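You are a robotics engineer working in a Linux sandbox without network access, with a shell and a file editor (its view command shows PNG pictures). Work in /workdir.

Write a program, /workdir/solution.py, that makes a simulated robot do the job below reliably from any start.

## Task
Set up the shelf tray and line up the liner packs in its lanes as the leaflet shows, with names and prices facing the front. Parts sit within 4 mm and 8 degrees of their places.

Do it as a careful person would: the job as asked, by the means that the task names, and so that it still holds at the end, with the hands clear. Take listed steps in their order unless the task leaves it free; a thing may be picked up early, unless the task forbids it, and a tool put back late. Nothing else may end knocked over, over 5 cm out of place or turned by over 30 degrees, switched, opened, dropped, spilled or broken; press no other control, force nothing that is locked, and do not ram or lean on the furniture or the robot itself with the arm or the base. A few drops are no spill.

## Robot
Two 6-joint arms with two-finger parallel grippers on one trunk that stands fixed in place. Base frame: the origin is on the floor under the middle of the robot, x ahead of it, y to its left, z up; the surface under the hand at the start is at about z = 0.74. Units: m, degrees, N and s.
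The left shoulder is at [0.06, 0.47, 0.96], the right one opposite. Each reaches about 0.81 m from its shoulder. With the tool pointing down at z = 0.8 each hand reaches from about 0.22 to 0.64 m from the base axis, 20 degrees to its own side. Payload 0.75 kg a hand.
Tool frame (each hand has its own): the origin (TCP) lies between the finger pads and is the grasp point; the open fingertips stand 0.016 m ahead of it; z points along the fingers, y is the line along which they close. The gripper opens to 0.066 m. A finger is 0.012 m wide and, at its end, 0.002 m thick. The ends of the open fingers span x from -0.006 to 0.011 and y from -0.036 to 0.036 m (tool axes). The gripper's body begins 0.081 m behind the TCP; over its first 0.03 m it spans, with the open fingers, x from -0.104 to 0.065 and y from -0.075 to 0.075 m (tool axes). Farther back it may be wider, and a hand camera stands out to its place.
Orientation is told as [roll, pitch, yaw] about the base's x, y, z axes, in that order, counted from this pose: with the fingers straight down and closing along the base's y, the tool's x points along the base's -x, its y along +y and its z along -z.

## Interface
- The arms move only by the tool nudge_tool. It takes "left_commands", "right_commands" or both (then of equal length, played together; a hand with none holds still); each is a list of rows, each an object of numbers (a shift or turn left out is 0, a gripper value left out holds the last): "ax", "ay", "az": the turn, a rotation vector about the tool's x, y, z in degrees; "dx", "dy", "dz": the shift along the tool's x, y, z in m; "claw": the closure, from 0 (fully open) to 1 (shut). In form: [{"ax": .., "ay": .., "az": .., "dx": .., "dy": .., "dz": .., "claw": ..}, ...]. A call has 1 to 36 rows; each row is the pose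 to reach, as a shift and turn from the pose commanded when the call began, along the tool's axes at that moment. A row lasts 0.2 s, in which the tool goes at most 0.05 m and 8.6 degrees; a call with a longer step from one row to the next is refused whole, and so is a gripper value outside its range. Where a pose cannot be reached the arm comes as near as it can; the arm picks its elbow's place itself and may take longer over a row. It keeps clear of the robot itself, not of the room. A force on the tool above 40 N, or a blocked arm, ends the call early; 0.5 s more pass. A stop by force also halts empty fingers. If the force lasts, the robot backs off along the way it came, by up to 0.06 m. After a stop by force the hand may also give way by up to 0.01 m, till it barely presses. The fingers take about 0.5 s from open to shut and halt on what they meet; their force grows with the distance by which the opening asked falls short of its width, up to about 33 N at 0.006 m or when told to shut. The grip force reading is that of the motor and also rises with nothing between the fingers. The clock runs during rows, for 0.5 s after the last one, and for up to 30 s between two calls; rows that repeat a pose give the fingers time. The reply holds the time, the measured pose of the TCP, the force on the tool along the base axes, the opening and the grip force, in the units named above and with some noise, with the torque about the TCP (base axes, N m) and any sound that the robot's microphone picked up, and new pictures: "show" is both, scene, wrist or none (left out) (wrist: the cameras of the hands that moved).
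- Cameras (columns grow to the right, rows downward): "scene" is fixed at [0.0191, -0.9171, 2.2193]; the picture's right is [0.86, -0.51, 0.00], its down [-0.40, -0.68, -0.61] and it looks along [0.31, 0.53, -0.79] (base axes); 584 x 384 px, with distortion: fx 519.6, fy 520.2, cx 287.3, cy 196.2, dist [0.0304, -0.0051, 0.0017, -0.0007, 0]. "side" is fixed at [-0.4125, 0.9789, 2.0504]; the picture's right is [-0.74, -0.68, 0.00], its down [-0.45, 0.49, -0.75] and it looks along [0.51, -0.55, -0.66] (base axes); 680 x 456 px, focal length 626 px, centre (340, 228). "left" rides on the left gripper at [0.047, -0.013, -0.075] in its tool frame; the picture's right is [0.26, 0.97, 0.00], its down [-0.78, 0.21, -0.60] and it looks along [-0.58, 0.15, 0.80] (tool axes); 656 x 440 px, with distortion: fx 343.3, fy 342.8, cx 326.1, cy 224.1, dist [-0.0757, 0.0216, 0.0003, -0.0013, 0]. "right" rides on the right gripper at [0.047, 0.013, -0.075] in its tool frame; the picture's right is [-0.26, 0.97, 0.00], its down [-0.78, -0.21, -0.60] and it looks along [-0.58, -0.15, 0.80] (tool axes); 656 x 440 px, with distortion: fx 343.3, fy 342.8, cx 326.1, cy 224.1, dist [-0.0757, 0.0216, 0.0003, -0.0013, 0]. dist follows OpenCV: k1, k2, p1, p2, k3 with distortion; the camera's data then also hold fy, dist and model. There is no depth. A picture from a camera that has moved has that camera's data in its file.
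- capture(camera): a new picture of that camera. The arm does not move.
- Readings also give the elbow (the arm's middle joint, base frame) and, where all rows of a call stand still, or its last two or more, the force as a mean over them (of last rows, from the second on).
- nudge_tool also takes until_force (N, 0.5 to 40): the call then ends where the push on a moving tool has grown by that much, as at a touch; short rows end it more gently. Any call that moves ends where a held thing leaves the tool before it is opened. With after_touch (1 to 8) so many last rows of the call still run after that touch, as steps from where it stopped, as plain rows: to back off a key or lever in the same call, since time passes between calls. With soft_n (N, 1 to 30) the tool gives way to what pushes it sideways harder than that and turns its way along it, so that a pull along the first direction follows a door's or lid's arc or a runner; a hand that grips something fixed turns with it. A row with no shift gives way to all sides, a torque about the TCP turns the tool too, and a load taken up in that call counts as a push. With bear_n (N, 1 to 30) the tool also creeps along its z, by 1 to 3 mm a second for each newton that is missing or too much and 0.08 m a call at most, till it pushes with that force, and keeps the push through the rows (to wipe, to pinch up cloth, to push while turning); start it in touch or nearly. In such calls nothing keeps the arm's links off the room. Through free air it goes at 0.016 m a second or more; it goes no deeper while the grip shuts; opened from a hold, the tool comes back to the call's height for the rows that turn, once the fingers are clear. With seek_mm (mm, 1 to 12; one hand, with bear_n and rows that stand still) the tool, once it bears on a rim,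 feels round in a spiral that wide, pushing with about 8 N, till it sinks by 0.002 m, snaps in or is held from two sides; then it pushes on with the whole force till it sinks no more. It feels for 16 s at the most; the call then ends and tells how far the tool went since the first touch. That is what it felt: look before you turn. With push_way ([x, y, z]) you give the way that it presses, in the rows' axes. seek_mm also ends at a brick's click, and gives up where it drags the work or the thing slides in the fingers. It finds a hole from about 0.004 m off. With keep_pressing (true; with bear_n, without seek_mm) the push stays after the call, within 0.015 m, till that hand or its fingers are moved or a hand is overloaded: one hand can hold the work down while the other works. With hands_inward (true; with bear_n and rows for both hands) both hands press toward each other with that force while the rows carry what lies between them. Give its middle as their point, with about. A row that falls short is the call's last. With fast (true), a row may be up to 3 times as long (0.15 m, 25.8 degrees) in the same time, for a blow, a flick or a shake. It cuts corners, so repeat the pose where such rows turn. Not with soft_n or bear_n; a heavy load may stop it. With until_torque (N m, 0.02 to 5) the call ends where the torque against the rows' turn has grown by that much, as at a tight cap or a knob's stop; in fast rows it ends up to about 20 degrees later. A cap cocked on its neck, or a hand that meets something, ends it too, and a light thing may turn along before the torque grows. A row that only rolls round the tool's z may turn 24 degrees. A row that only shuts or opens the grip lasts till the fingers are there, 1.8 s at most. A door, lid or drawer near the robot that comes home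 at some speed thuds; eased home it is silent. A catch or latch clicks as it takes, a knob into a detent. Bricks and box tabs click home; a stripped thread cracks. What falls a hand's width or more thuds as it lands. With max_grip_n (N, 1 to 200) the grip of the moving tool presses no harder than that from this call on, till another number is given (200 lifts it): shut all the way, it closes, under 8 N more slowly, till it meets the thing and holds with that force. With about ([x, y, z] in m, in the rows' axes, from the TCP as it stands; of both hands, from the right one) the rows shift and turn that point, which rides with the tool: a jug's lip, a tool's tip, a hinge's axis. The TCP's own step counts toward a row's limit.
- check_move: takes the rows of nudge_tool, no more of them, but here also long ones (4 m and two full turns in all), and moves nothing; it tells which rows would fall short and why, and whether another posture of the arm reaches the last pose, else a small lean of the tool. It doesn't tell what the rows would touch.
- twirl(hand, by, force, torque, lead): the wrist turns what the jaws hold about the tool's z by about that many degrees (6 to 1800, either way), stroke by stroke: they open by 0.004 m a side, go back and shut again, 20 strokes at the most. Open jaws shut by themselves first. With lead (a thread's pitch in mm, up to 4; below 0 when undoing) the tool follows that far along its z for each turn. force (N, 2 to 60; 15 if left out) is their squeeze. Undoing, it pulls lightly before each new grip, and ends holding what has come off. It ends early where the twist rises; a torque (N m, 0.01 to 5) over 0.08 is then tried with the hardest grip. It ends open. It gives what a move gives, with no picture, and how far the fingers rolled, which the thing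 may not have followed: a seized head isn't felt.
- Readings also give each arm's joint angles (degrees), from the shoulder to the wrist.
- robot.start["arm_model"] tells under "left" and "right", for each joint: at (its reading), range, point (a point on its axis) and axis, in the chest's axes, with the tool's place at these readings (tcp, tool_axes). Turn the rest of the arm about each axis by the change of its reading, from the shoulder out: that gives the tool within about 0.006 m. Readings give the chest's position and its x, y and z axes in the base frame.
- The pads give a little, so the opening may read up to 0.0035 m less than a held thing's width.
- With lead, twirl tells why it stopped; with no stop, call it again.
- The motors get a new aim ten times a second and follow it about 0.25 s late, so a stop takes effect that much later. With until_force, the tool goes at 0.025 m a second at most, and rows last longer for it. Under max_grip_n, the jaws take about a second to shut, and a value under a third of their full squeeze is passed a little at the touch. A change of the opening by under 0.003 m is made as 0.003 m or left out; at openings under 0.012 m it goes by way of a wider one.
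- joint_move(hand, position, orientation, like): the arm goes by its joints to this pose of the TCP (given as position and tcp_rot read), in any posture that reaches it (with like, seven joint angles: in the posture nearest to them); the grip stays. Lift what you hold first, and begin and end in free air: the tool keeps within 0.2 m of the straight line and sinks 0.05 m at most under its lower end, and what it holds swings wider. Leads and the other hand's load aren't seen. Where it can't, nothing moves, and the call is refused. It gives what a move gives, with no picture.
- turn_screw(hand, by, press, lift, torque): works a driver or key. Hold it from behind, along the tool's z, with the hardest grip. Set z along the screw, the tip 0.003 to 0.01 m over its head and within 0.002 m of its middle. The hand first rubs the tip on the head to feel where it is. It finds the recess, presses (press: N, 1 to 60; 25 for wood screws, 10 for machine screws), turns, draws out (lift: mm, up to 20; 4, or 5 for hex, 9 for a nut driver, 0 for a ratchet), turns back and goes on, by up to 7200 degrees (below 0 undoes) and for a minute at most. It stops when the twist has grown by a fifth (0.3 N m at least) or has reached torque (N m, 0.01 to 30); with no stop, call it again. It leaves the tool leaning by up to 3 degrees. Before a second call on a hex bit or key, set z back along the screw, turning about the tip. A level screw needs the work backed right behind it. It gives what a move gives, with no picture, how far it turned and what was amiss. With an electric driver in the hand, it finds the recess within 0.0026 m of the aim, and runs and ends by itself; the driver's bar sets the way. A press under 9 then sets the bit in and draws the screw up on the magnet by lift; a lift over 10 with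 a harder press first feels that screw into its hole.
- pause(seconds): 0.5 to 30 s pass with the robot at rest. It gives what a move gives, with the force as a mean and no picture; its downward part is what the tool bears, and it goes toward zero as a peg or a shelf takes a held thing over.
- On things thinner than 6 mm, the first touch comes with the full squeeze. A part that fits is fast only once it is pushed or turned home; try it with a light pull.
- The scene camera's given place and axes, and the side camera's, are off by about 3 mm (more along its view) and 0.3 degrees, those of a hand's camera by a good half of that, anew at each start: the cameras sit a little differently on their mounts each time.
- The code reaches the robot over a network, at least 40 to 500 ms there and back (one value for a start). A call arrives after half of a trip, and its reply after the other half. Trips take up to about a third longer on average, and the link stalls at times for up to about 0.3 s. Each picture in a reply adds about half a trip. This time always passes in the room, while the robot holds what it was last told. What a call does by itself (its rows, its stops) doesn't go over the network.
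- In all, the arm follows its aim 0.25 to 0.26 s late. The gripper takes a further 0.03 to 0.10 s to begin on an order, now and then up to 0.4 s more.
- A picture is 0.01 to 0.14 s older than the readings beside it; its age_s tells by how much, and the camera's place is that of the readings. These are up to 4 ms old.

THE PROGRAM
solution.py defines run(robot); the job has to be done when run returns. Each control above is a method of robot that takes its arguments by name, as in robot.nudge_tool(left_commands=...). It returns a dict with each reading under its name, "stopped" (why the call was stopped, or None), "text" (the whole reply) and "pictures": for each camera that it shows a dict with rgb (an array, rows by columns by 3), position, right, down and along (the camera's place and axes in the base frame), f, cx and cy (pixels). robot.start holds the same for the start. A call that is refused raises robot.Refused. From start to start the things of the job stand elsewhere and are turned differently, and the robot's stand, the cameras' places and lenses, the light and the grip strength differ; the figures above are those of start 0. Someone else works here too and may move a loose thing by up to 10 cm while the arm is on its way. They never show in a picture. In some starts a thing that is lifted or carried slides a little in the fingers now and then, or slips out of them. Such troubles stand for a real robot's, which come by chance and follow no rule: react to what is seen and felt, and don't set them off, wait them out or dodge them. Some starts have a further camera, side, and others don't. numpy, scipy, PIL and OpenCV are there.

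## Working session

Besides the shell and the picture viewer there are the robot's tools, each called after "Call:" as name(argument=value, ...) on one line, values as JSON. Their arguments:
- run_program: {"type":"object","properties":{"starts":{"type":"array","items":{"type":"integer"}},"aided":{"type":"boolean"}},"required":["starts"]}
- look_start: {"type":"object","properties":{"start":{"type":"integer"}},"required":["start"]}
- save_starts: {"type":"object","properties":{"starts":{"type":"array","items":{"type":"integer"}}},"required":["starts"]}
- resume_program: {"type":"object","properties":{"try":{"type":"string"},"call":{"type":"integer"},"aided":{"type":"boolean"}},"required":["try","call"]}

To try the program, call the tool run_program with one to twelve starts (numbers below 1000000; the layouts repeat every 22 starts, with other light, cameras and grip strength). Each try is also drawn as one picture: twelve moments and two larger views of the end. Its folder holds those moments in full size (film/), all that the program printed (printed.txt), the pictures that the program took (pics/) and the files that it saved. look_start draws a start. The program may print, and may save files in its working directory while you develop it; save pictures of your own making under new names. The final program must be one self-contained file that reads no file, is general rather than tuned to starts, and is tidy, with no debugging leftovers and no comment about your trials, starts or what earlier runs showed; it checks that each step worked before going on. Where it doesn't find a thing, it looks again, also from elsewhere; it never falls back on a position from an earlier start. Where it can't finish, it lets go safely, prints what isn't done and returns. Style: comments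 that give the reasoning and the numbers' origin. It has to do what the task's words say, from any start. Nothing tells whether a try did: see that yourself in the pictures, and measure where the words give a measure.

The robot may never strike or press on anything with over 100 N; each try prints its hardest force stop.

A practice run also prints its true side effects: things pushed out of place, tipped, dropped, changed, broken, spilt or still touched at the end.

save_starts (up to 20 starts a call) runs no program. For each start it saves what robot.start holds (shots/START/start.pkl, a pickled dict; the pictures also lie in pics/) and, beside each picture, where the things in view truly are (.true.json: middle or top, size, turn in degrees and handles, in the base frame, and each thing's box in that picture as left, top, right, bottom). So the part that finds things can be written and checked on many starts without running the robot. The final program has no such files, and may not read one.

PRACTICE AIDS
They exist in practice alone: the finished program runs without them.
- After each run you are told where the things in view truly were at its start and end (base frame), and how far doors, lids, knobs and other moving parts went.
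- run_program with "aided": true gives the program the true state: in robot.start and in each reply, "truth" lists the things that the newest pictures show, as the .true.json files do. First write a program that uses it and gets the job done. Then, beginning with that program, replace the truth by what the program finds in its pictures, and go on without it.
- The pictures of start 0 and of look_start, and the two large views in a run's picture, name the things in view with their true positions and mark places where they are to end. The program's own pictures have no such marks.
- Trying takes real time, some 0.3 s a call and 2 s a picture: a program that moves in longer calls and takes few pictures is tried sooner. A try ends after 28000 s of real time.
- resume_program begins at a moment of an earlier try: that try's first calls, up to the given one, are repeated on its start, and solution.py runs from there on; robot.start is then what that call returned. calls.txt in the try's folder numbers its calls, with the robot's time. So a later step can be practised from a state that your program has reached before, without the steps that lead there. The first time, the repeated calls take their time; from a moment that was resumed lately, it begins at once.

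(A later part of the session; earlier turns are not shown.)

```bash
cd /workdir && cat src/f_arm.py
```

```text
# ---------------------------------------------------------------- the arms

# The arms' build, as in robot.start["arm_model"]. Joint angles (degrees) are counted alike for both arms.
SHOULDER = np.array([0.06, 0.47, 0.96])
UPPER, FORE, HAND, BEND = 0.30594, 0.3, 0.1997, 11.31
FLANGE = np.array([[0.0, 0, 1], [0, 1, 0], [-1, 0, 0]])
# Inside the joints' ranges. An elbow straighter than 39 degrees turns the joints' friction into a force reading
# near the 40 N stop, and a wrist straighter than 18 is close to its singular pose.
LOW = np.array([-120, -70, 39, -110, 18, -165])
HIGH = np.array([120, 66, 140, 110, 118, 165])
# Spread of what the readings don't know: joint zeros (degrees), the shoulder's place (m) and lean (degrees),
# sag of joints 2 to 5 (degrees per N m), lengths of upper arm and forearm, and the fingers' place (m).
UNKNOWN = np.r_[[2.5] * 6, [7 * MM] * 3, [0.3] * 2, [0.3] * 4, [1.5 * MM] * 5]


class Stuck(Exception):
    """A step that can't be done."""


def chain(side, q, stretch=(0, 0)):
    """The poses of upper arm, forearm and tool; the links run along their x."""
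    upper = pose(turn(Z, q[0]) @ turn(Y, q[1] + BEND - 90), SHOULDER * (1, side, 1))
    fore = upper @ pose(turn(Y, q[2] - BEND), (UPPER + stretch[0]) * X)
    wrist = pose(turn(X, q[3]) @ turn(Y, q[4]) @ turn(X, q[5]) @ FLANGE, (FORE + stretch[1]) * X)
    return upper, fore, fore @ wrist @ shift(z=HAND)


def solve(side, T):
    """Joint angles for one tool pose or an array of them; out of reach, the elbow comes out straight."""
    x, y, z = (T[..., :3, k] for k in range(3))
    w = T[..., :3, 3] - HAND * z - SHOULDER * (1, side, 1)
    swing, d = np.arctan2(w[..., 1], w[..., 0]), np.linalg.norm(w, axis=-1)
    bend = np.arccos(np.clip((d * d - UPPER ** 2 - FORE ** 2) / (2 * UPPER * FORE), -1, 1))
    lean = np.arccos(w[..., 2] / d) - np.arctan2(FORE * np.sin(bend), UPPER + FORE * np.cos(bend))
    ahead = np.stack([np.sin(lean + bend) * np.cos(swing), np.sin(lean + bend) * np.sin(swing), np.cos(lean + bend)], -1)
    across = np.stack([-np.sin(swing), np.cos(swing), 0 * swing], -1)
    q = [swing, lean - BEND * DEG, bend + BEND * DEG,
         np.arctan2((across * z).sum(-1), (np.cross(across, ahead) * z).sum(-1)),
         np.arccos(np.clip((ahead * z).sum(-1), -1, 1)), np.arctan2((ahead * y).sum(-1), -(ahead * x).sum(-1))]
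    return np.stack(q, -1) / DEG


def levers(side, q):
    """How far out the elbow, the wrist and the tool's direction bear on joints 2 to 5 under gravity."""
    upper, fore, tool = chain(side, q)
    axes = np.array([upper[:3, 1], upper[:3, 1], fore[:3, 0], fore[:3, :3] @ turn(X, q[3])[:, 1]])
    return axes @ np.cross(Z, [UPPER * upper[:3, 0], FORE * fore[:3, 0], tool[:3, 2]]).T


def true_pose(side, q, errors):
    zero, place, lean, sag, stretch, tip = np.split(errors, [6, 9, 11, 15, 17])
    # Torque (N m) from about 1 kg each of upper arm, forearm and hand.
    torque = (levers(side, q) * [(24, 14, 0.8), (0, 14, 0.8), (0, 0, 0.8), (0, 0, 0.8)]).sum(1)
    shoulder = shift(*SHOULDER * (1, side, 1))
    stand = shoulder @ pose(turn(np.r_[lean, 0], 1), place) @ inv(shoulder)
    return stand @ chain(side, q + zero + np.r_[0, sag * torque, 0], stretch)[2] @ shift(*tip)


def play(side, q):
    """Where each joint comes to rest from its command: the middle, and how far it trails that either way.

    Gravity sets the middle and friction the trail, which grows with the shoulder's load (fitted to slow sweeps).
    """
    arms = levers(side, q)
    load = arms[0] @ (1, 0.75, 0.07) - 0.4
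    return (np.array([0, 1.33 + 3.2 * load, 0.45, 0.5 * arms[2, 2], -0.08 + 0.6 * arms[3, 2], 0]),
            np.array([0.16, 1.15 + 1.9 * load, 0.43, 0.17, 0.28, 0.18]))


class Arm:
    """An arm that is steered by where its tool truly is."""

    def __init__(self, robot, name):
        self.robot, self.name, self.side = robot, name, 1 if name == "left" else -1
        self.errors, self.doubt = np.zeros(len(UNKNOWN)), np.diag(UNKNOWN ** 2)
        self.tool, self.mount = Frame(np.eye(4)), camera_mount(self.side)
        self.bias = np.zeros((2, 6))        # what play() misses of the middle and of the trail
        self.drag = np.zeros(6)             # how far a load holds the joints back
        self.other, self.held, self.claw, self.stop = None, None, 0.0, None
        self.read(robot.start)
        self.command, self.command_known = self.q, False
        self.lens = self.view(robot.start["pictures"][name])
        self.given_mount = inv(chain(self.side, self.q)[2]) @ camera_pose(robot.start["pictures"][name])

    def read(self, reply):
        for arm in filter(None, (self, self.other)):
            R = Rotation.from_euler("xyz", reply[arm.name + "_tcp_rot"], degrees=True).as_matrix() @ DOWN
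            arm.gap = reply[arm.name + "_finger_gap"]
            arm.read_pose(pose(R, reply[arm.name + "_position"]))

    def read_pose(self, T):
        self.q = solve(self.side, T)
        self.tool.T = self.pose_at(self.q)

    def pose_at(self, q):
        return true_pose(self.side, q, self.errors)

    def joints(self, T):
        """The joint readings at which the tool truly has this pose."""
        wanted = solve(self.side, T)
        q = wanted - self.errors[:6]
        for _ in range(3):
            q = q + (wanted - solve(self.side, self.pose_at(q)) + 180) % 360 - 180
        return q

    def strain(self, T):
        """A cost for each of an array of tool poses: low with room to spare, infinite beyond the limits."""
        q = solve(self.side, T) - self.errors[:6]
        room = np.minimum(q - LOW, HIGH - q)
        wrist = T[..., :3, 3] - HAND * T[..., :3, 2]
        cost = (np.maximum(1 - room / (10, 6, 14, 20, 15, 25), 0) ** 2).sum(-1)
        return np.where((room.min(-1) > 0) & (np.hypot(wrist[..., 0], wrist[..., 1]) > 0.22), cost, np.inf)

    def hand(self, T=None, gap=None):
        """The hand as things, now or at another pose: both fingertips, both knuckles, the body."""
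        tool, gap = Frame(self.tool.T if T is None else T), self.gap if gap is None else gap
        fingers = [Frame(shift(y=s * gap / 2), tool, FINGERS[s][k]) for k in (0, 1) for s in (-1, 1)]
        return fingers + [Frame(np.eye(4), tool, BODY)]

    def limbs(self, q=None):
        """The whole arm as things, with what it holds."""
        q = self.q if q is None else q
        T = self.pose_at(q)
        things = self.hand(T) + [Frame(link, None, LINK) for link in chain(self.side, q)[:2]]
        return things + ([Frame(T @ self.held.T, None, self.held.shape)] if self.held else [])

    # ------------------------------------------------------------ seeing

    def picture(self):
        picture = self.robot.capture(camera=self.name)["pictures"][self.name]
        self.read_pose(camera_pose(picture) @ inv(self.given_mount))
        return picture

    def view(self, picture=None):
        view = View(picture or self.picture(), Frame(self.mount, Frame(self.tool.T)))
        view.hide(self.hand()[:4])
        return view

    def fit_mount(self, pictures):
        """Finds the camera's place on the hand from the open fingers, which stay sharp in the pictures' mean."""
        mean = dict(pictures[0], rgb=np.mean([p["rgb"] for p in pictures], 0))
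        view, hand = View(mean, Frame(camera_mount(self.side))), self.hand(np.eye(4), OPEN)
        view.hide([Frame(finger.T, None, Shape([(finger.shape.corners[:8], "robot")])) for finger in hand[2:4]])
        backdrop = Frame(np.eye(4), None, Shape([(box((-3e3, 3e3), (-3e3, 3e3), (500, 510)), "mat")], 9.0))
        good = Fit(view, hand[:2], hand[:2] + [backdrop], view.frame, spread(1.4, 0.12), least=0.5).good
        self.mount = view.frame.T
        return good

    def learn(self, picture, q, tray, scene):
        """Improves the estimate of the arm's errors from a picture of the tray (a Kalman filter's step)."""
        self.tool.T = T = self.pose_at(q)
        view = self.view(picture)
        G = np.array([difference(T, true_pose(self.side, q, self.errors + 1e-3 * e)) / (1e-3 * e.sum())
                      for e in np.diag(UNKNOWN)]).T
        prior = G @ self.doubt @ G.T + spread(0.2, 0.04)
        fit = Fit(view, [tray], scene, view.frame.parent, prior, least=0.7)
        good = fit.good and fit.count > 120
        if good:
            gain = self.doubt @ G.T @ np.linalg.inv(prior)
            change = gain @ fit.moved
            self.errors = self.errors + change
            # A twentieth of the change stays in doubt, as the step is only linear.
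            self.doubt = self.doubt - gain @ (prior - fit.covariance) @ gain.T + np.diag((change / 20) ** 2)
        self.tool.T = self.pose_at(self.q)
        return good

    # ------------------------------------------------------------ moving

    def jump(self, q):
        """Moves by joint_move, after which the commanded pose is known exactly. For free air only."""
        T = chain(self.side, q)[2]
        angles = Rotation.from_matrix(T[:3, :3] @ DOWN).as_euler("xyz", degrees=True)
        like = np.insert(q * (-self.side, 1, 1, -self.side, 1, -self.side), 2, 0)
        reply = self.robot.joint_move(hand=self.name, position=T[:3, 3].tolist(), orientation=angles.tolist(),
                                      like=like.tolist())
        self.read(reply)
        self.command, self.command_known = (self.q, False) if reply["stopped"] else (q, True)

    def send(self, commands, **options):
        """Plays joint commands as rows of nudge_tool. Returns whether all of them ran."""
        rows, at = [], self.command
        for command in commands:
            x = difference(chain(self.side, at)[2], chain(self.side, command)[2])
            n = int(max(np.linalg.norm(x[:3]) / 0.04, np.linalg.norm(x[3:]) / (7.5 * DEG))) + 1     # a row's limits
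            rows += list(np.linspace(at, command, n + 1)[1:])
            at = command
        for first in range(0, len(rows), 36):
            start, part = chain(self.side, self.command)[2], rows[first:first + 36]
            steps = [difference(start, chain(self.side, q)[2]) / (1, 1, 1, DEG, DEG, DEG) for q in part]
            plain = [dict(zip(("dx", "dy", "dz", "ax", "ay", "az"), x.tolist()), claw=self.claw) for x in steps]
            reply = self.robot.nudge_tool(**{self.name + "_commands": plain}, **options)
            self.read(reply)
            self.command, self.stop = part[-1], reply["stopped"]
            if self.stop:       # the next rows count from where the tool has come to rest
                self.command, self.command_known = self.q, False
                return False
        return True

    def follow(self, path, learn=True):
        """Leads the joints through these readings, each commanded beyond its aim by the play of its direction."""
        moves = np.abs(path - self.q).max(0) > (0.05, 0.08, 0.1, 0.15, 0.15, 0.15)      # else not worth a move
        q, commands = self.q, []
        for aim in np.where(moves, path, self.q):
            way = np.sign(aim - q)
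            middle, trail = play(self.side, aim)
            middle = middle + self.drag + self.bias[0]
            lag = middle - way * (trail + self.bias[1])
            commands += [aim - lag] if commands else [q - lag, aim - lag]       # takes up the play before moving
            q = aim
        # The last row puts each command in the middle of its play, where the joint neither creeps nor is jogged.
        if not self.send(commands + commands[-1:] * 2 + [q - middle]):
            return False
        if learn:       # slowly, since most of a single miss is chance
            self.bias += 0.07 * np.clip(self.q - q, -0.4, 0.4) * [np.abs(way), -way]
        return True

    def line(self, T, pace=15 * MM, learn=True):
        """Moves the tool straight to a pose, by pace a row."""
        start, x = self.tool.T, difference(self.tool.T, T)
        n = int(max(np.linalg.norm(x[:3]) / pace, np.linalg.norm(x[3:]) / (5 * DEG))) + 1
        path = np.array([self.joints(start @ step(x * (k + 1) / n)) for k in range(n)])
        if (np.minimum(path - LOW, HIGH - path) < np.minimum(np.minimum(self.q - LOW, HIGH - self.q) - 1, -4)).any():
            raise Stuck(f"the {self.name} arm doesn't reach")
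        return self.follow(path, learn)

    def miss(self, T, points):
        """How far points that ride with the tool (tool axes) are from where they would be with the tool at T."""
        return apply(self.tool.T, points) - apply(T, points)

    def settle(self, T, points, within, pace=15 * MM):
        """Moves to a pose in free air and corrects until the points are within that distance, seen from above."""
        for _ in range(5):
            self.line(T, pace)
            miss = self.miss(T, points)
            if self.stop or (np.linalg.norm(miss[:, :2], axis=1).max() < within and np.abs(miss[:, 2]).max() < 2 * within):
                break
        return not self.stop and np.linalg.norm(miss, axis=1).max() < 4 * within

    def open(self, gap):
        self.claw = float(np.clip(1 - gap / OPEN, 0, 1))
        self.send([self.command] * 2)

    def shut(self, force):
        self.claw = 1.0
        self.send([self.command] * 4, max_grip_n=force)
```

```bash
cd /workdir && head -c 29000 src/g_job.py
```

```text
# ---------------------------------------------------------------- grips and places

LIFT = 85 * MM          # carries a part's underside over the tallest one, the 70 mm back plate
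PULL = 122 * MM         # brings the back slot within reach and leaves the tray's middle 45 mm inside the mat's edge
# The space over the mat and round it in which loose parts may stand, seen or not.
CROWD = Shape([(box((-270, 175), (-530, 530), (0, 66)), "film")], 1.0)
IN_STAND = spread((3, 2, 0.2), (2, 0.1, 1))
TRAY_STILL, TRAY_MOVED = spread((1, 1, 0.4), (0.1, 0.1, 0.3)), spread((40, 40, 0.4), (0.1, 0.1, 5))


def grip(point, tilt, lean=0, flip=0):
    """The tool with its fingertips at a point, closing along y; tilt turns it about y, lean about x."""
    return pose(turn(Y, tilt) @ turn(X, lean) @ turn(Z, flip) @ DOWN, point) @ shift(*-TIP)


def grips(part):
    """Ways to take a part by its faces, with their costs.

    The hand tilts along the part, and holds a plate off centre, where the reach needs it. Packs end 8 mm apart
    and the fence 14 mm from them, which admits only the ends of the wedge-shaped fingers. For a pack that is out
    of reach otherwise, the hand also leans across it.
    """
    depth = {"back plate": 24, "divider": 20, "fence": 10}.get(part.kind, 10) * MM
    offsets = (-0.4, -0.3, -0.15, 0, 0.15, 0.3, 0.4) if part.length > 0.1 else (0,)
    leans = (0, -15, 15, -25, 25) if part.is_pack else (0,)
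    found = []
    for offset, tilt, lean, flip in itertools.product(offsets, range(-48, 49, 6), leans, (0, 180)):
        G = grip((offset * part.length, 0, part.height - depth - part.thickness / 2 * np.sin(abs(lean) * DEG)), tilt, lean, flip)
        # With the camera's side of the hand down, it would see the part at a grazing angle.
        found.append((G, (tilt / 35) ** 2 + 8 * offset ** 2 + abs(lean) / 3 + 3 * max(-G[2, 0], 0)))
    return map(np.array, zip(*found))


class Place(Frame):
    """Where a part belongs in the tray, and the part that is meant for it."""

    def __init__(self, tray, kind, x, y, yaw=-90):
        super().__init__(flat(x * MM, y * MM, FLOOR * MM, yaw), tray)
        self.kind, self.part = kind, None

    def poses(self):
        """Unprinted plates go in either way round."""
        printed = self.kind.endswith(("pack", "ticket"))
        return [self.world() @ flat(0, 0, 0, yaw) for yaw in ((0,) if printed else (0, 180))]

    def offset(self, part):
        return min((difference(T, part.world()) for T in self.poses()), key=lambda x: abs(x[5]))

    def holds(self, part, shift_mm=2.5):
        """Well inside the 4 mm and 8 degrees asked for; a plate has to be down in its slot at both ends."""
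        x = self.offset(part)
        return (np.linalg.norm(x[:2]) < shift_mm * MM and np.linalg.norm(x[3:]) < 6 * DEG
                and x[2] + abs(x[4]) * part.length / 2 < 3 * MM)


def leaflet_steps(tray):
    """The places in the leaflet's order. Lanes fill from the back; the plain one is on the robot's left."""
    places = [Place(tray, "back plate", BACK_X, 0)]
    places += [Place(tray, "divider", (BACK_X + FENCE_X) / 2, y, 0) for y in (LANE, 0, -LANE)]
    lanes = (("plain", LANE / 2), ("rose", -LANE / 2))
    places += [Place(tray, name + " pack", x, y) for name, y in lanes for x in PACK_X]
    places += [Place(tray, "fence", FENCE_X, 0)]
    return places + [Place(tray, name + " ticket", TICKET_X, y) for name, y in lanes]


# Camera orientations to choose from: every direction from 42 degrees up, and every roll about it.
AIM = unit(np.array([0, -0.17, 1]))     # the clearest part of the picture, just above the fingertips
SIGHTS = np.array([turn(Z, azimuth) @ turn(Y, 90 + elevation) @ turn(Z, roll) @ turn(X, -9.6)
                   for azimuth in range(0, 360, 20) for elevation in (84, 70, 56, 42) for roll in range(0, 360, 30)])


# ---------------------------------------------------------------- the job

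class Job:
    def __init__(self, robot):
        self.robot = robot
        self.arms = [Arm(robot, "left"), Arm(robot, "right")]
        self.arms[0].other, self.arms[1].other = self.arms[::-1]
        self.tray = Frame(np.eye(4), None, tray_shape())
        self.mat = Frame(np.eye(4), self.tray, mat_shape())
        self.crowd = Frame(np.eye(4), self.mat, CROWD)
        self.parts, self.places, self.home = [], leaflet_steps(self.tray), None

    def things(self, but=None):
        """Everything that stands on the table."""
        held = [arm.held for arm in self.arms]
        return [self.tray, self.mat] + [p for p in self.parts if p is not but and p not in held]

    def scene(self, arm):
        """Everything that an arm's camera may have in view."""
        return [self.tray, self.mat] + self.parts + arm.other.limbs()[:7]

    # ------------------------------------------------------------ going about

    def path(self, arm, goal):
        """A clear way in joint space: straight if possible, else bowed up and back by shoulder and elbow."""
        things, other = self.things() + [self.crowd], arm.other.limbs()

        def room(q):
            limbs = arm.limbs(q)
            return min(clearance(limbs, things, 12 * MM), clearance(limbs, other, 42 * MM) - 30 * MM)

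        needed = min(room(arm.q), room(goal)) - 2 * MM
        for bow in ((0, 0), (-3, 0), (-6, 0), (-10, 0), (-15, 10), (-30, 25), (-45, 35), (-65, 45)):
            u = np.linspace(0, 1, int(max(np.abs(goal - arm.q).max() / 5, -bow[0] / 2)) + 3)[1:, None]
            u = (1 - np.cos(np.pi * u)) / 4 + u / 2         # eases in and out
            path = arm.q + (goal - arm.q) * u + np.sin(np.pi * u) * np.r_[0, bow, 0, 0, 0]
            path[:-1] = np.clip(path[:-1], LOW - 4, HIGH + 4)
            if all(room(q) >= needed for q in path[:-1]):
                return path
        return None

    def travel(self, arm, goal):
        """Takes an arm that is above the parts to these joint angles. Ends early if what it holds slips out."""
        for _ in range(4):
            if not arm.command_known:
                arm.jump(arm.q - play(arm.side, arm.q)[0])
            path = self.path(arm, goal)
            if path is None and not self.parked(arm.other):
                self.park(arm.other)
                path = self.path(arm, goal)
            if path is None:
                break
            if arm.follow(path) or self.dropped(arm):
                return
        raise Stuck(f"the {arm.name} arm finds no way")

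    def rest(self, arm):
        return solve(arm.side, pose(DOWN, (0.3, 0.5 * arm.side, 1.03)))

    def parked(self, arm):
        return np.abs(arm.q - self.rest(arm)).max() < 6

    def park(self, arm):
        if not self.parked(arm):
            self.travel(arm, self.rest(arm))

    def dropped(self, arm):
        """Notes it if the last call ended because the held part left the fingers."""
        lost = arm.held is not None and arm.stop is not None and "force" not in arm.stop
        if lost:
            self.forget(arm.held)
        return lost

    def forget(self, part):
        self.parts.remove(part)
        for place in self.places:
            if place.part is part:
                place.part = None
        for arm in self.arms:
            if arm.held is part:
                arm.held = None

    # ------------------------------------------------------------ looking

    def viewpoint(self, arm, points, distance, dislike, avoid=(), keep_off=()):
        """Joint angles from which the camera sees most of the points; dislike rates the directions of sight."""
        rotations = np.r_[SIGHTS, SIGHTS]
        sights = rotations @ AIM
        cameras = np.tile(np.eye(4), (len(sights), 1, 1))
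        cameras[:, :3, :3] = rotations
        cameras[:, :3, 3] = points.mean(0) - sights * distance * np.repeat((1, 1.3), len(SIGHTS))[:, None]
        tools = cameras @ inv(arm.mount)
        cost = (arm.strain(tools) + dislike(sights) + np.repeat((0, 0.4), len(SIGHTS))
                + np.abs(solve(arm.side, tools) - arm.q).max(1) / 300)
        for eye in avoid:
            cost += 2 * np.exp(-((cameras[:, :3, 3] - eye) ** 2).sum(1) / 0.07 ** 2)
        other = arm.other.limbs()
        lens, best = copy.copy(arm.lens), (np.inf, None)
        for k in np.argsort(cost)[:250]:
            if cost[k] >= best[0]:
                break
            lens.frame = Frame(cameras[k])
            total = cost[k] + 4 * (1 - lens.sees(points, other[:7] + list(keep_off)).mean())
            if total < best[0]:
                q = arm.joints(tools[k])
                limbs = arm.limbs(q)
                if (clearance(limbs, self.things() + [self.crowd], 0.03) >= 0.03
                        and clearance(limbs, other + list(keep_off), 0.06) >= 0.06):
                    best = total, q
        if best[1] is None:
            raise Stuck(f"the {arm.name} camera finds no viewpoint")
        return best[1]

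    def look(self, arm, *aim, **limits):
        if arm.claw:
            arm.open(OPEN)
        self.travel(arm, self.viewpoint(arm, *aim, **limits))
        return arm.view()

    def tray_points(self):
        return apply(self.tray.T, box((-135, -95, 115, 135), (-95, -45, 0, 45, 95), (RAIL_TOP,)))

    def locate_tray(self):
        """A first estimate from whichever camera shows the tray. From here on it defines where things are."""
        for arm in self.arms:
            arm.jump(self.rest(arm))
        for camera in ("scene", "side"):
            if camera in self.robot.start["pictures"]:
                if find_tray(View(self.robot.capture(camera=camera)["pictures"][camera]), self.tray, self.things()):
                    return
        for y, arm in itertools.product((0.1, -0.05), self.arms):
            arm.jump(solve(arm.side, pose(DOWN, (0.32, y * arm.side, 1.05))))
            found = find_tray(arm.view(), self.tray, self.things())
            arm.jump(self.rest(arm))
            if found:
                return
        raise Stuck("the tray isn't to be seen")

    def calibrate(self, arm):
        """The readings are off by up to 12 mm and 6 degrees; pictures of the tray from varied postures mend that."""
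        self.park(arm.other)
        used, eyes = 0, []
        for batch in range(3):
            shots = []
            for k in range(6 if batch else 8):
                # Round the arm's side of the tray, steeply and flatly in turn.
                way = turn(Z, -arm.side * (0, 75, 30, 110)[k % 4]) @ turn(Y, (45, 80, 62)[k % 3]) @ X
                self.travel(arm, self.viewpoint(arm, self.tray_points(), 0.25, lambda s: 8 * (1 - s @ way), avoid=eyes))
                shots.append((arm.picture(), arm.q))
                eyes.append(apply(arm.tool.T, arm.mount[:3, 3]))
            if used or arm.fit_mount([picture for picture, _ in shots]):
                used += sum(arm.learn(*shot, self.tray, self.scene(arm)) for shot in shots)
            if used >= 6:
                return
        raise Stuck(f"the {arm.name} camera doesn't make out the tray")

    def see_tray(self, view, arm):
        return any(Fit(view, [self.tray], self.scene(arm), self.tray, prior, least=0.65).good
                   for prior in (TRAY_STILL, TRAY_STILL * (5, 5, 1, 1, 1, 5) * (5, 5, 1, 1, 1, 5), TRAY_MOVED))

    def measure(self, view, arm, part, prior):
        if part.is_pack:
            return fit_print(view, part, self.scene(arm), prior) > 0
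        return Fit(view, [part], self.scene(arm), part, prior).good

    def missing(self, kinds):
        return [kind for kind in kinds if sum(p.kind == kind for p in self.parts) < sum(p.kind == kind for p in self.places)]

    def survey(self, kinds, near=None):
        """Looks over the mat and the table round it, nearest spots first, until all parts of these kinds are known."""
        spots = [(x, y * side) for x, y in ((40, 200), (-110, 240), (40, 330), (40, 265), (110, 300), (-90, 350))
                 for side in (1, -1)]
        spots += [(x, y) for x in (-200, -50, 100) for y in (-440, -300, -150, 0, 150, 300, 440)]
        spots = [apply(self.mat.world(), np.array([x, y, 40]) * MM) for x, y in spots]
        if near is not None:
            spots = [near] + sorted(spots, key=lambda s: np.linalg.norm(s - near))[:14]
        for spot in spots:
            if not self.missing(kinds):
                break
            arm = self.arms[bool(spot[1] < 0)]
            points = spot + box((-60, 0, 60), (-60, 0, 60), (0,))
            way = turn(Y, 62 if spot[0] < self.mat.world()[0, 3] else 85) @ X
            view = self.look(arm, points, 0.25, lambda s: 10 * (1 - s @ way))
            plates = [kind for kind in self.missing(KINDS) if not kind.endswith("pack")]
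            for part in find_packs(view, self.things()[:2]) + find_plates(view, self.scene(arm), plates):
                if clearance([part], self.parts) > 1 * MM:
                    self.parts.append(part)

    # ------------------------------------------------------------ planning

    def fits(self, arm, T, gap, part=None):
        """Whether the hand has room at T. The fingertips may brush a neighbour; the rest keeps clear."""
        hand, things = arm.hand(T, gap), self.things(but=part)
        own = [Frame(part.world(), None, part.shape)] if part else []
        return (clearance(hand[2:4], things, 4 * MM) >= 4 * MM and clearance(hand[4:], things + own, 6 * MM) >= 6 * MM
                and clearance(hand[:2], things, 0) > -2 * MM)

    def effort(self, arm, tools):
        return arm.strain(tools) + arm.strain(shift(z=LIFT) @ tools)

    def stops(self, part, place):
        """Free places where a part can be set down on its way, to be taken anew or by the other hand."""
        if part.is_pack:
            poses = [self.tray.T @ flat(-70 * MM, y * MM, FLOOR * MM, -90) for y in (LANE / 2, -LANE / 2)]
            poses += [self.mat.world() @ flat(x * MM, y * MM, 0, yaw) for x in (-115, -10) for y in (175, 275, 375)
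                      for yaw in (-90, 0, 180)]
        else:
            poses = [T for p in self.places if p is not place and KINDS[p.kind][0] == KINDS[part.kind][0] for T in p.poses()]
        others = [p for p in self.parts if p is not part]
        return [T for T in poses if clearance([Frame(T, None, part.shape)], others) > (5 * MM if part.is_pack else 1 * MM)
                and np.linalg.norm(T[:3, 3] - part.world()[:3, 3]) > 0.02]

    def plan(self, part, place, holder=None):
        """The first leg of the cheapest way to the place, over at most two stops: (cost, arm, grip, destination)."""
        G, cost = grips(part)
        if holder:
            G, cost = np.r_[[inv(part.T)], G], np.r_[0, cost]
        goals = place.poses()
        poses = [part.world()] + goals + self.stops(part, place)
        effort = np.array([[self.effort(arm, T @ G) for arm in self.arms] for T in poses])
        if holder:
            effort[:, :, 0][:, [arm is not holder for arm in self.arms]] = np.inf
            effort[0] = np.inf
            effort[0, self.arms.index(holder), 0] = 0
        checked, actual = set(), part.T

        def leg(a, b):
            while True:
                total = effort[a] + effort[b] + cost
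                if holder and a:
                    total[:, 0] = np.inf
                i, k = np.unravel_index(total.argmin(), total.shape)
                new = [p for p in (b, a) if (p, k) not in checked and (p or not holder)]
                if not new or total[i, k] == np.inf:
                    return total[i, k], self.arms[i], G[k], poses[b]
                checked.add((new[0], k))
                parent, own = part.parent, part.T
                part.put(poses[new[0]])
                gap = OPEN if abs(G[k][2, 1]) > 0.2 and new[0] == a else part.thickness + 3 * MM
                if not self.fits(self.arms[i], poses[new[0]] @ G[k], gap, part):
                    effort[new[0], :, k] = np.inf
                part.T, part.parent = own, parent

        # Cost from each pose on to the end, working back from the place; a stop costs as much as an awkward grip.
        onward = {b: 0 for b in range(1, 1 + len(goals))}
        best = (np.inf, None, None, None)
        for stops in range(3):
            for b in sorted(onward, key=onward.get):
                if onward[b] < best[0]:
                    first = leg(0, b)
                    best = min(best, (first[0] + onward[b],) + first[1:], key=lambda option: option[0])
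            if best[0] < 7 * (stops + 1) or stops == 2:
                break
            near = sorted(onward, key=onward.get)[:4]
            for a in range(1 + len(goals), len(poses)):
                if np.isfinite(effort[0] + effort[a]).any() or not stops:
                    onward[a] = min([onward.get(a, np.inf)] + [leg(a, b)[0] + onward[b] + 7 for b in near if b != a])
        return best

    # ------------------------------------------------------------ moving the tray

    def drag_tray(self, goal, handles, squeeze):
        """Slides the tray to a pose with the hand at one of these tool poses (tray frame), watched by the other."""
        start = self.tray.T
        cost = np.array([self.effort(arm, start @ handles) + self.effort(arm, goal @ handles) for arm in self.arms])
        cost += 3 * (1 + handles[:, 2, 2])
        for i, k in zip(*np.unravel_index(np.argsort(cost, None), cost.shape)):
            arm, G = self.arms[i], handles[k]
            if cost[i, k] == np.inf:
                raise Stuck("the tray is out of reach")
            if clearance(arm.hand(start @ G, 0.03)[2:], self.things(), 4 * MM) >= 4 * MM:
                break
        watcher = arm.other
        self.park(watcher)
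        arm.open(24 * MM if squeeze else OPEN)
        self.travel(arm, arm.joints(shift(z=LIFT) @ start @ G))
        swept = arm.limbs(arm.joints(start @ G)) + arm.limbs(arm.joints(goal @ G))
        self.check_tray(watcher, swept)
        start, off = self.tray.T, shift(0 if squeeze else -8 * MM)
        arm.settle(shift(z=0.02) @ self.tray.T @ off @ G, TIP[None], 1 * MM)
        if arm.settle(self.tray.T @ off @ G, TIP[None], 1.5 * MM, pace=8 * MM):
            if squeeze:
                arm.shut(200)
            way = difference(start, goal)
            legs = int(np.linalg.norm(way[:3]) / 0.025) + 1
            for share in np.r_[np.arange(1, legs + 1) * 0.97 / legs, 0.99, 1]:
                aim = start @ step(way * share) @ G
                if not arm.line(aim, pace=8 * MM, learn=False):
                    break
                arm.drag += np.clip(0.8 * (arm.q - arm.joints(aim)), -1.5, 1.5)
            # Take the strain out of the arm before letting go.
            arm.drag = np.zeros(6)
            arm.send([arm.q - play(arm.side, arm.q)[0]] * 2)
            self.tray.T = arm.tool.T @ inv(G)
            self.tray.T = flat(*self.tray.T[:2, 3], MAT_TOP, yaw_of(self.tray.T))
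        if squeeze:
            arm.open(24 * MM)
        else:
            arm.line(shift(-5 * MM) @ arm.tool.T)
        arm.line(shift(z=LIFT) @ arm.tool.T)
        self.check_tray(watcher)

    def check_tray(self, arm, keep_off=()):
        eyes = []
        for _ in range(3):
            view = self.look(arm, self.tray_points(), 0.27, lambda s: 3 * (1 + s[:, 2]), avoid=eyes, keep_off=keep_off)
            if self.see_tray(view, arm):
                return
            eyes.append(view.eye())
        raise Stuck("the tray isn't to be seen")

    def pull_tray(self):
        """No hand reaches the back slot where the tray stands, so it is drawn nearer by the middle divider's rails."""
        goal = self.home @ shift(-PULL)
        handles = np.array([grip((-0.1, 0, 9 * MM), tilt, 0, flip) for tilt in (-22, -28) for flip in (0, 180)])
        for _ in range(3):
            if np.abs(difference(goal, self.tray.T) / (0.008, 0.012, 1, 1, 1, 5 * DEG)).max() < 1:
                return
            self.drag_tray(goal, handles, squeeze=True)
        raise Stuck("the tray doesn't come nearer")

    # ------------------------------------------------------------ moving a part

    def pick(self, arm, part, G):
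        """Takes a part and lifts it. Returns whether it hangs in the hand."""
        self.park(arm.other)
        if arm.claw:
            arm.open(OPEN)
        planned = part.world()
        self.travel(arm, arm.joints(shift(z=LIFT) @ planned @ G))
        # Someone may have moved it meanwhile.
        if not self.measure(arm.view(), arm, part, ON_MAT if part.is_pack else IN_STAND):
            self.forget(part)
            self.survey([part.kind], near=planned[:3, 3] + 0.04 * Z)
            return False
        T = part.world() @ G
        gaps = (OPEN, 60 * MM, 55 * MM) if part.is_pack else (24 * MM, 14 * MM)
        arm.open(next((gap for gap in gaps if self.fits(arm, T, gap, part)), gaps[-1]))
        arm.settle(shift(z=0.028) @ T, TIP[None], 1 * MM)
        there = arm.settle(T, TIP[None], 1 * MM, pace=8 * MM)
        if there:
            arm.shut(GRIP[part.is_pack])
        if not there or not -5 * MM < arm.gap - part.thickness < 8 * MM:
            arm.open(gaps[0])
            arm.line(shift(z=LIFT) @ T)
            return False
        # The fingers centre the part and turn its faces square to them.
        held = inv(arm.tool.T) @ part.world()
        square = shift(*TIP) @ pose(turn(np.cross(held[:3, 1], Y * np.sign(held[1, 1])), 1 / DEG)) @ shift(*-TIP) @ held
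        square[1, 3] = 0
        part.T, part.parent, arm.held = square, arm.tool, part
        if not (arm.line(shift(z=0.02) @ arm.tool.T, pace=6 * MM, learn=False) and arm.line(shift(z=LIFT) @ T)):
            self.dropped(arm)
        return arm.held is not None

    def watch(self, arm, part, goal):
        """The other hand's camera measures the tray, and a held plate against it. Returns whether it did."""
        watcher, eyes = arm.other, []
        marks = box((-0.5, -0.25, 0.25, 0.5), (0,), (0, 1)) * (part.length / MM, 0, part.height / MM)
        points = np.r_[apply(part.world(), marks), apply(goal, marks), self.tray_points()[::2]]
        low = arm.limbs(arm.joints(goal @ inv(part.T)))[:7]

        def dislike(sights):
            # Half along the plate, so that both its side and its line show.
            return 6 * (np.abs(sights @ goal[:3, 1]) - 0.45) ** 2 + 4 * (sights[:, 2] + 0.75) ** 2

        for _ in range(3):
            view = self.look(watcher, points, 0.27, dislike, avoid=eyes, keep_off=low)
            eyes.append(view.eye())
            if self.see_tray(view, watcher) and (part.is_pack or self.measure_held(view, watcher, part)):
                return True
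        return False

    def measure_held(self, view, arm, part):
        """A held part can slide along the fingers and swing about the line between them, but little else."""
        pivot = Frame(pose(part.T[:3, :3], TIP - 4 * MM * Z), part.parent)
        x, y, z = apply(inv(pivot.T), part.T[:3, 3])
        lever = np.eye(6)
        lever[:3, 3:] = [[0, z, -y], [-z, 0, x], [y, -x, 0]]
        priors = [spread((slide, 0.6, slide), (1.5, swing, 0.5)) for slide, swing in ((2, 2), (6, 10))]
        return any(self.measure(view, arm, part, lever @ prior @ lever.T) for prior in priors)

    def put(self, arm, part, goal):
        """Sets the held part down at a pose in the tray or on the mat, and lets go."""
        base = self.tray if np.abs(apply(inv(self.tray.T), goal[:3, 3])[:2] / (0.146, 0.102)).max() < 1 else self.mat
        goal = Frame(inv(base.world()) @ goal, base)

        def tool(height):
            return shift(z=height) @ goal.world() @ inv(part.T)

        def corners():
            return apply(part.T, box((-0.5, 0.5), (0,), (0,)) * part.length / MM)

        self.travel(arm, arm.joints(tool(LIFT)))
        for attempt in range(4):
            if arm.held is None:
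                return
            if part.is_pack:
                if base is self.tray and not attempt:
                    self.watch(arm, part, goal.world())
                arm.line(tool(0.03))
                self.measure_held(arm.view(), arm, part)
            else:
                arm.line(tool(0.035))
                if not self.watch(arm, part, goal.world()):
                    raise Stuck("not seen in the hand")
            if not arm.settle(tool(0.017), corners(), 0.7 * MM, pace=8 * MM) and self.dropped(arm):
                return
            end = 4 * MM if part.kind == "fence" else -1.5 * MM
            arm.line(tool(end), pace=4 * MM, learn=False)
            if self.dropped(arm):
                return
            if arm.miss(tool(max(end, 0)), corners())[:, 2].max() < 3 * MM:
                break
            arm.line(tool(0.02))
        arm.open(part.thickness + (3.5 * MM if part.is_pack or part.kind == "fence" else 10 * MM))
        arm.held = None
        part.put(goal.world(), base if base is self.tray else None)
        arm.line(shift(z=0.015) @ arm.tool.T, pace=5 * MM, learn=False)
        arm.line(shift(z=LIFT - 0.015) @ arm.tool.T)
        if part.is_pack:
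            arm.open(OPEN)
            view, seer = arm.view(), arm
        else:
            view, seer = arm.other.view(), arm.other
        self.see_tray(view, seer)
        if not self.measure(view, seer, part, ON_MAT if part.is_pack else spread((2, 1, 3), (3, 2, 0.5))):
            self.forget(part)

    def fill(self, place):
        """Brings a part to its place and sees that it sits there."""
        for _ in range(8):
            if place.part and place.holds(place.part):
                return
            taken = [p.part for p in self.places]
            if not any(p.kind == place.kind and p not in taken for p in self.parts) and not place.part:
                self.survey([place.kind], near=place.world()[:3, 3])
            choice = [place.part] if place.part else [p for p in self.parts if p.kind == place.kind and p not in taken]
            if not choice:
                raise Stuck(f"no {place.kind} is to be seen")
            (cost, arm, G, _), part = min(((self.plan(p, place), p) for p in choice), key=lambda option: option[0][0])
            if cost == np.inf:
                raise Stuck(f"the {place.kind} is out of reach")
            origin, place.part = part.world(), part
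            if self.pick(arm, part, G):
                if part.is_pack:
                    self.measure_held(arm.view(), arm, part)
                cost, _, _, goal = self.plan(part, place, holder=arm)
                self.put(arm, part, goal if cost < np.inf else origin)
        raise Stuck(f"the {place.kind} doesn't come to sit in its place")

    def prepare(self):
        self.locate_tray()
        self.home = self.tray.T
        self.mat.put(self.tray.T @ shift(2 * MM))
        for arm in self.arms:
            self.calibrate(arm)
        self.survey(KINDS)


GRIP = (200, 15)
```

```bash
cd /workdir && cat dev/harness.py dev/off.py dev/t31.py dev/vz.py mk.sh dev/ed.py; ls runs
```

```text
# ================================================================ dev harness
import pickle, time, os, glob, traceback
np.set_printoptions(precision=1, suppress=True, linewidth=200)
def mmdeg(x): return np.r_[np.asarray(x)[:3]/MM,np.asarray(x)[3:]/DEG]
class EndOfLog(BaseException): pass
class Logged:
    """Wraps the robot: replays the first calls from a log, records the rest."""
    def __init__(s, robot, replay=None, n=0):
        s.robot=robot; s.log=[]; s.old=[]; s.Refused=robot.Refused if robot else type('Refused',(Exception,),{})
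        if replay:
            d=pickle.load(open(f'/workdir/runs/{replay}/log.pkl','rb')); s.start=s.thaw(d[0][2]); s.old=d[1:n+1]; s.log=[d[0]]
        else:
            s.start=robot.start; s.log=[('start',{},s.freeze(robot.start))]
        s.last=s.start
    def freeze(s,r):
        return dict(r,text=r.get('text','')[-700:] if r.get('stopped') or 'sound' in r.get('text','') else '',pictures={k:dict(p,rgb=cv2.imencode('.png',np.asarray(p['rgb']))[1]) for k,p in r.get('pictures',{}).items()})
    def thaw(s,r): return dict(r,pictures={k:dict(p,rgb=cv2.imdecode(p['rgb'],1)) for k,p in r['pictures'].items()})
    def __getattr__(s,name):
        def call(**kw):
            k=len(s.log)-1
            if k<len(s.old):
                n0,kw0,r=s.old[k]
                if n0!=name or set(kw0)!=set(kw) or any(len(kw0[a])!=len(kw[a]) for a in kw if a.endswith('commands')): print('REPLAY DIVERGES at',k+1,n0,name); raise EndOfLog
                s.log.append(s.old[k]); r=s.thaw(r); s.last=dict(s.last,**r); return r
            if s.robot is None: raise EndOfLog
            r=getattr(s.robot,name)(**kw); s.log.append((name,kw,s.freeze(r))); s.last=dict(s.last,**r)
            if r.get('stopped'): print(f'  !! call {k+1} stopped:',r['stopped'])
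            for line in r['text'].split('\n'):
                if 'sound' in line or 'short' in line or 'reach' in line: print(f'  !! call {k+1}:',line[:200])
            return r
        return call
DEV=dict(robot=None,quiet=0,draw=None)
def ncall(): return len(DEV['robot'].log)-1
def say(*a):
    if ncall()>=DEV['quiet']: print(f'[{ncall()}]',*a,flush=True)
def brief(a):
    if isinstance(a,Arm): return a.name[0].upper()
    if isinstance(a,(Part,Place)): return a.kind+str(np.r_[a.world()[:3,3]/MM,yaw_of(a.world())].round().astype(int).tolist()).replace(' ','')
    return None
def spy(cls,name,after=None,before=None):
    f=getattr(cls,name)
    def g(self,*a,**k):
        if before: before(self,*a,**k)
        r=f(self,*a,**k)
        if after: after(r,self,*a,**k)
        return r
    setattr(cls,name,g)
def truth_of(part):
    c=apply(part.world(),part.height/2*Z); T=[t for t in DEV['robot'].last.get('truth',[]) if part.kind.split()[-1] in t['name']]
    if not T: return ''
    t=min(T,key=lambda t:np.linalg.norm(t['centre']-c)); return f"true-est {(t['centre']-c)/MM} yaw {t['yaw']} tilt {t['tilt']}"
def fit_done(r,self,view,things,scene,frame,prior,least=.6):
    what=things[0].kind if isinstance(things[0],Part) else 'tray' if len(things)==1 else 'fingers'
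    say(f'    fit {what} {"ok" if self.good else "BAD"} {self.share:.2f} n={self.count} moved',mmdeg(self.moved),'sd',mmdeg(np.sqrt(np.diag(self.covariance)))) if DEV.get('fits') or (not self.good and DEV.get('bad')) else None
    if DEV['draw'] and ncall()>=DEV['quiet']: DEV['draw'](view,self,what)
spy(Fit,'__init__',fit_done)
spy(Job,'locate_tray',lambda r,s: say('tray at',s.tray.T[:2,3]/MM,yaw_of(s.tray.T)))
spy(Job,'calibrate',lambda r,s,a: say('calibrated',a.name,a.errors[:6],a.errors[6:9]/MM,'mount',mmdeg(difference(camera_mount(a.side),a.mount))))
spy(Job,'survey',lambda r,s,*a,**k: say('survey ->',len(s.parts),'missing',s.missing(KINDS)))
spy(Job,'drag_tray',lambda r,s,goal,*a,**k: say('tray off goal by',mmdeg(difference(goal,s.tray.T))))
spy(Job,'measure',lambda r,s,v,arm,p,prior: say('   measure',arm.name[0],r,brief(p),'held' if p.parent in[a.tool for a in s.arms] else '',truth_of(p)) if DEV.get('more') or not r else None)
def grip_text(G): return f'tip {apply(G,TIP)/MM} tilt {np.degrees(np.arctan2(G[0,2],-G[2,2])):.0f} lean {np.degrees(np.arcsin(G[2,1])):.0f} cam {G[2,0]:.1f}'
spy(Job,'pick',before=lambda s,arm,p,G: say('pick',brief(arm),brief(p),grip_text(G)),after=lambda r,s,arm,p,G: say('  picked',r,'gap',round(arm.gap/MM,1)) if DEV.get('more') or not r else None)
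spy(Job,'put',before=lambda s,arm,p,g: say(' put at',(inv(s.tray.T)@g)[:3,3]/MM,grip_text(inv(p.T))))
spy(Job,'fill',lambda r,s,pl: say('DONE',pl.kind,mmdeg(pl.offset(pl.part)),'t',DEV['robot'].last['time']))
spy(Arm,'line',lambda r,s,T,*a,**k: say('      line',s.name[0],'z %.0f'%((apply(T,TIP)[2]-MAT_TOP)/MM),'miss',s.miss(T,TIP)/MM,rotvec(s.tool.T[:3,:3]@T[:3,:3].T)/DEG,'F',DEV['robot'].last[s.name+'_force']) if DEV.get('lines') else None)
def dev_run(robot,main,replay=None,n=0,**opts):
    DEV.update(opts); DEV['robot']=r=Logged(robot,replay,n); DEV['quiet']=opts.get('quiet',n); t0=time.process_time()
    try: main(r)
    except EndOfLog: print('end of log')
    except Exception: traceback.print_exc(file=__import__('sys').stdout)
    finally:
        print('calls',ncall(),'time',r.last['time'],'cpu',round(time.process_time()-t0))
        if robot: pickle.dump(r.log,open('log.pkl','wb'))
# offline helper: exec src + harness
exec(open('/workdir/dev/vz.py').read())
exec(open('/workdir/dev/harness.py').read())
def load(run): return pickle.load(open(f'/workdir/runs/{run}/log.pkl','rb'))
def thaw(r): return Logged.thaw(None,r)
def calibrated(run):
    """A job after locate_tray and calibration, replayed."""
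    r=Logged(None,run,10**6); DEV['robot']=r; DEV['quiet']=10**6
    job=Job(r); c=pickle.load(open('/workdir/dev/cal009.pkl' if run=='009_start0' else f'/workdir/runs/{run}/cal.pkl','rb'))
    job.tray.T=job.home=c[2]; job.mat.put(job.tray.T@shift(2*MM))
    for a,x in zip(job.arms,c): a.errors,a.doubt,a.mount=x
    return job,r
def views(job,log,a,b):
    for k in range(a,min(b,len(log))):
        n,kw,r=log[k]
        for arm in job.arms:
            if arm.name+'_position' in r: arm.read(r)
        if n=='capture' and kw['camera'] in('left','right'):
            arm=job.arms[kw['camera']=='right']; p=thaw(r)['pictures'][arm.name]
            arm.read_pose(camera_pose(p)@inv(arm.given_mount))
            yield k,arm,arm.view(p)
def true_plates(job):
    T=job.home
    L=[('divider',38,-160,0),('divider',38,-210,0),('divider',38,-260,0),('back plate',38,-313.5,0),('fence',38,-370,0),('rose ticket',-132,-200,-90),('plain ticket',-132,-310,-90)]
    return [Part(k,T@flat(x*MM,y*MM,0,a)) for k,x,y,a in L]
def commands(log):
    """(k, side, command rows in joints, q before, q after, reply)"""
    at={};q={}
    def rd(r,h,s): return solve(s,pose(Rotation.from_euler("xyz", r[h + "_tcp_rot"], degrees=True).as_matrix() @ DOWN,r[h+'_position']))
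    for k,(n,kw,r) in enumerate(log):
        for h,s in (('left',1),('right',-1)):
            if h+'_position' not in r: continue
            new=rd(r,h,s)
            if n=='joint_move' and kw['hand']==h:
                at[h]=pose(Rotation.from_euler("xyz", kw['orientation'], degrees=True).as_matrix() @ DOWN,kw['position'])
            if n=='nudge_tool' and h+'_commands' in kw:
                Ts=[at[h]@step(np.array([row.get(c,0) for c in ("dx", "dy", "dz", "ax", "ay", "az")])*(1,1,1,DEG,DEG,DEG)) for row in kw[h+'_commands']]
                yield k,s,np.array([solve(s,at[h])]+[solve(s,T) for T in Ts]),q[h],new,r
                at[h]=Ts[-1] if not r['stopped'] else chain(s,new)[2]
            q[h]=new
def jac(s,q):
    T=chain(s,q)[2];J=[]
    for e in np.eye(6):
        U=chain(s,q+1e-4*e)[2];J.append(np.r_[U[:3,3]-T[:3,3],rotvec(U[:3,:3]@T[:3,:3].T)]/(1e-4*DEG))
    return np.array(J).T
def plot(x,y,c=None,title='',W=400,H=300):
    im=np.full((H,W,3),255,'uint8');x=np.asarray(x,float);y=np.asarray(y,float)
    if not len(x): return im
    lo=np.array([x.min(),y.min()]);hi=np.array([x.max(),y.max()])+1e-9
    P=lambda a,b:(int(30+(a-lo[0])/(hi[0]-lo[0])*(W-40)),int(H-20-(b-lo[1])/(hi[1]-lo[1])*(H-45)))
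    cv2.line(im,P(lo[0],0),P(hi[0],0),(200,200,200));cv2.line(im,P(0,lo[1]),P(0,hi[1]),(200,200,200))
    pal=[(255,0,0),(0,0,255),(0,160,0),(0,160,255),(200,0,200),(0,0,0)]
    for i in range(len(x)): cv2.circle(im,P(x[i],y[i]),2,pal[int(c[i])%6 if c is not None else 0],-1)
    cv2.putText(im,f'x {lo[0]:.2f}..{hi[0]:.2f}  y {lo[1]:.2f}..{hi[1]:.2f}',(30,H-4),0,.45,(0,0,0));cv2.putText(im,title,(60,14),0,.5,(0,0,0))
    return im
def torques(s,q,r):
    h='left' if s>0 else 'right'; J=jac(s,q); T=chain(s,q)[2]
    Jw=J[:3]+np.cross(J[3:].T,-HAND*T[:3,2]).T
    return np.r_[(Jw.T@r[h+'_force'])[:3],(J[3:].T@r[h+'_torque'])[3:]]
exec(open('/workdir/dev/off.py').read())
for run in sys.argv[3:]:
  job,r=calibrated(run); log=load(run);P=true_plates(job);t=time.time();print(run)
  for k,arm,view in views(job,log,int(sys.argv[1]),int(sys.argv[2])):
    out=[]
    for p in find_plates(view,job.scene(arm),[k for k in KINDS if 'pack' not in k]):
        q=min((q for q in P if q.kind==p.kind),key=lambda q:np.linalg.norm(q.T[:3,3]-p.T[:3,3]))
        d=mmdeg(difference(q.T,p.T)); d[5]=(d[5]+90)%180-90 if 'ticket' not in p.kind else d[5]
        out.append(('FALSE ' if abs(d[:2]).max()>6 or abs(d[5])>5 else '')+f'{p.kind[:5]}({d[0]:.1f},{d[1]:.1f},{d[5]:.1f})')
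    if out or arm.side<0: print(k,arm.name[0],*out)
  print(time.time()-t)
import sys,pickle,time,glob,json,os
sys.path[:0]=['/workdir','/workdir/dev']
from mont import mont
for _f in sorted(glob.glob('/workdir/src/[a-z]_*.py')): exec(compile(open(_f).read(),_f,'exec'),globals())
np.set_printoptions(precision=2,suppress=True,linewidth=220)
def draw(view,outl=None,s=1,extra=(),wire=()):
    im=cv2.resize((255*(np.clip(view.rgb[...,::-1],0,255)/255.)**0.7).astype('uint8'),None,fx=s,fy=s,interpolation=cv2.INTER_CUBIC)
    im[cv2.resize((~view.free).astype('uint8'),None,fx=s,fy=s,interpolation=cv2.INTER_NEAREST)>0,0]=120
    for o in (outl if isinstance(outl,list) else [outl]):
      if o is not None and len(o.thing):
        m=o.misfit() if hasattr(o,'edge') else None
        for i,p in enumerate(view.project(o.points())):
            c=(0,255,255) if m is None else ((0,255,0) if abs(m[i])<1.2 and o.clarity[i]>0.3 else (0,0,255))
            cv2.circle(im,tuple(np.round((p*s+(s-1)/2)*16).astype(int)),14,c,-1,cv2.LINE_AA,4)
    for P in list(extra)+[apply(t.world(),t.shape.samples) for t in wire]:
        for p in view.project(P):
            if abs(p).max()<2000: cv2.circle(im,tuple(np.round((p*s+(s-1)/2)*16).astype(int)),14,(0,255,255),-1,cv2.LINE_AA,4)
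    return im
def mmdeg(x): return np.r_[np.asarray(x)[:3]/MM,np.asarray(x)[3:]/DEG]
#!/bin/bash
# mk.sh 'python text defining run'
cd /workdir; cat src/[a-z]_*.py dev/harness.py > solution.py; echo "$1" >> solution.py; python3 -c "import ast;ast.parse(open('solution.py').read())"
def sub(f,a,b,n=1):
    f='/workdir/'+f; s=open(f).read(); assert s.count(a)==n or (n==0 and a in s),(f,a,s.count(a)); open(f,'w').write(s.replace(a,b))
def between(f,a,b,new):
    """replaces from the start of a up to (not including) b; b=None: to the end"""
    f='/workdir/'+f; s=open(f).read(); assert s.count(a)==1,(f,a,s.count(a)); i=s.index(a); j=len(s) if b is None else s.index(b,i+len(a))
    open(f,'w').write(s[:i]+new+s[j:])
002_start0
003_start0
004_start0
004_start3
005_start0
006_start0
006_start5
007_start0
007_start5
008_start0
009_start0
010_start0
011_start0
012_start0
```

View /workdir/start0/pics/000_scene.png

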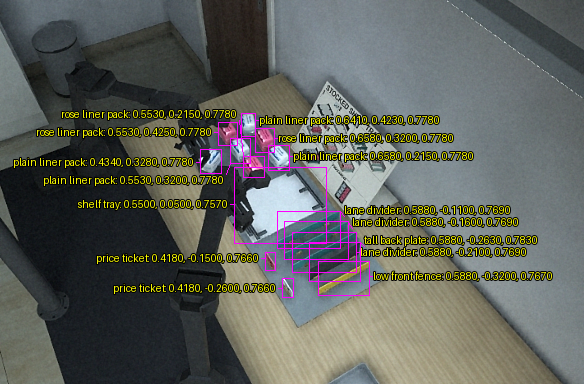

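```bash
cd /workdir && time python3 dev/t31.py 4 110 009_start0 2>&1 | tail -70
```

```text
009_start0
8 l divid(-0.0,-2.0,-0.0)
27 r
29 r
31 r
34 r
37 r
39 r
41 r
43 r
47 r divid(-0.0,-1.1,0.0) divid(0.0,-1.2,-0.0) divid(-0.0,0.2,0.0)
51 r
55 r divid(-0.0,0.4,0.0) fence(0.4,-1.0,-0.0)
59 r divid(-0.0,-0.1,0.0) divid(-0.3,-0.8,-0.0)
63 r divid(0.1,-0.1,0.0) fence(-0.1,-1.4,-0.0)
67 r fence(0.8,-2.7,-0.3)
69 r
71 r rose (0.5,0.3,0.6)
73 r rose (0.8,0.1,-0.3)
75 l rose (1.4,-0.1,0.4)
83 r fence(0.2,-0.1,0.0)
85 r divid(0.7,-0.0,0.1) fence(0.2,-1.6,-0.1)
87 r divid(0.7,-1.3,-0.1)
97 r fence(0.2,0.3,0.0)
99 r divid(0.2,0.4,0.0) divid(0.3,0.9,0.1) fence(0.1,-0.7,-0.1)
101 r back (0.3,-3.3,0.1)
39.31028628349304
real	0m40.545s
user	0m48.324s
sys	0m1.121s
```

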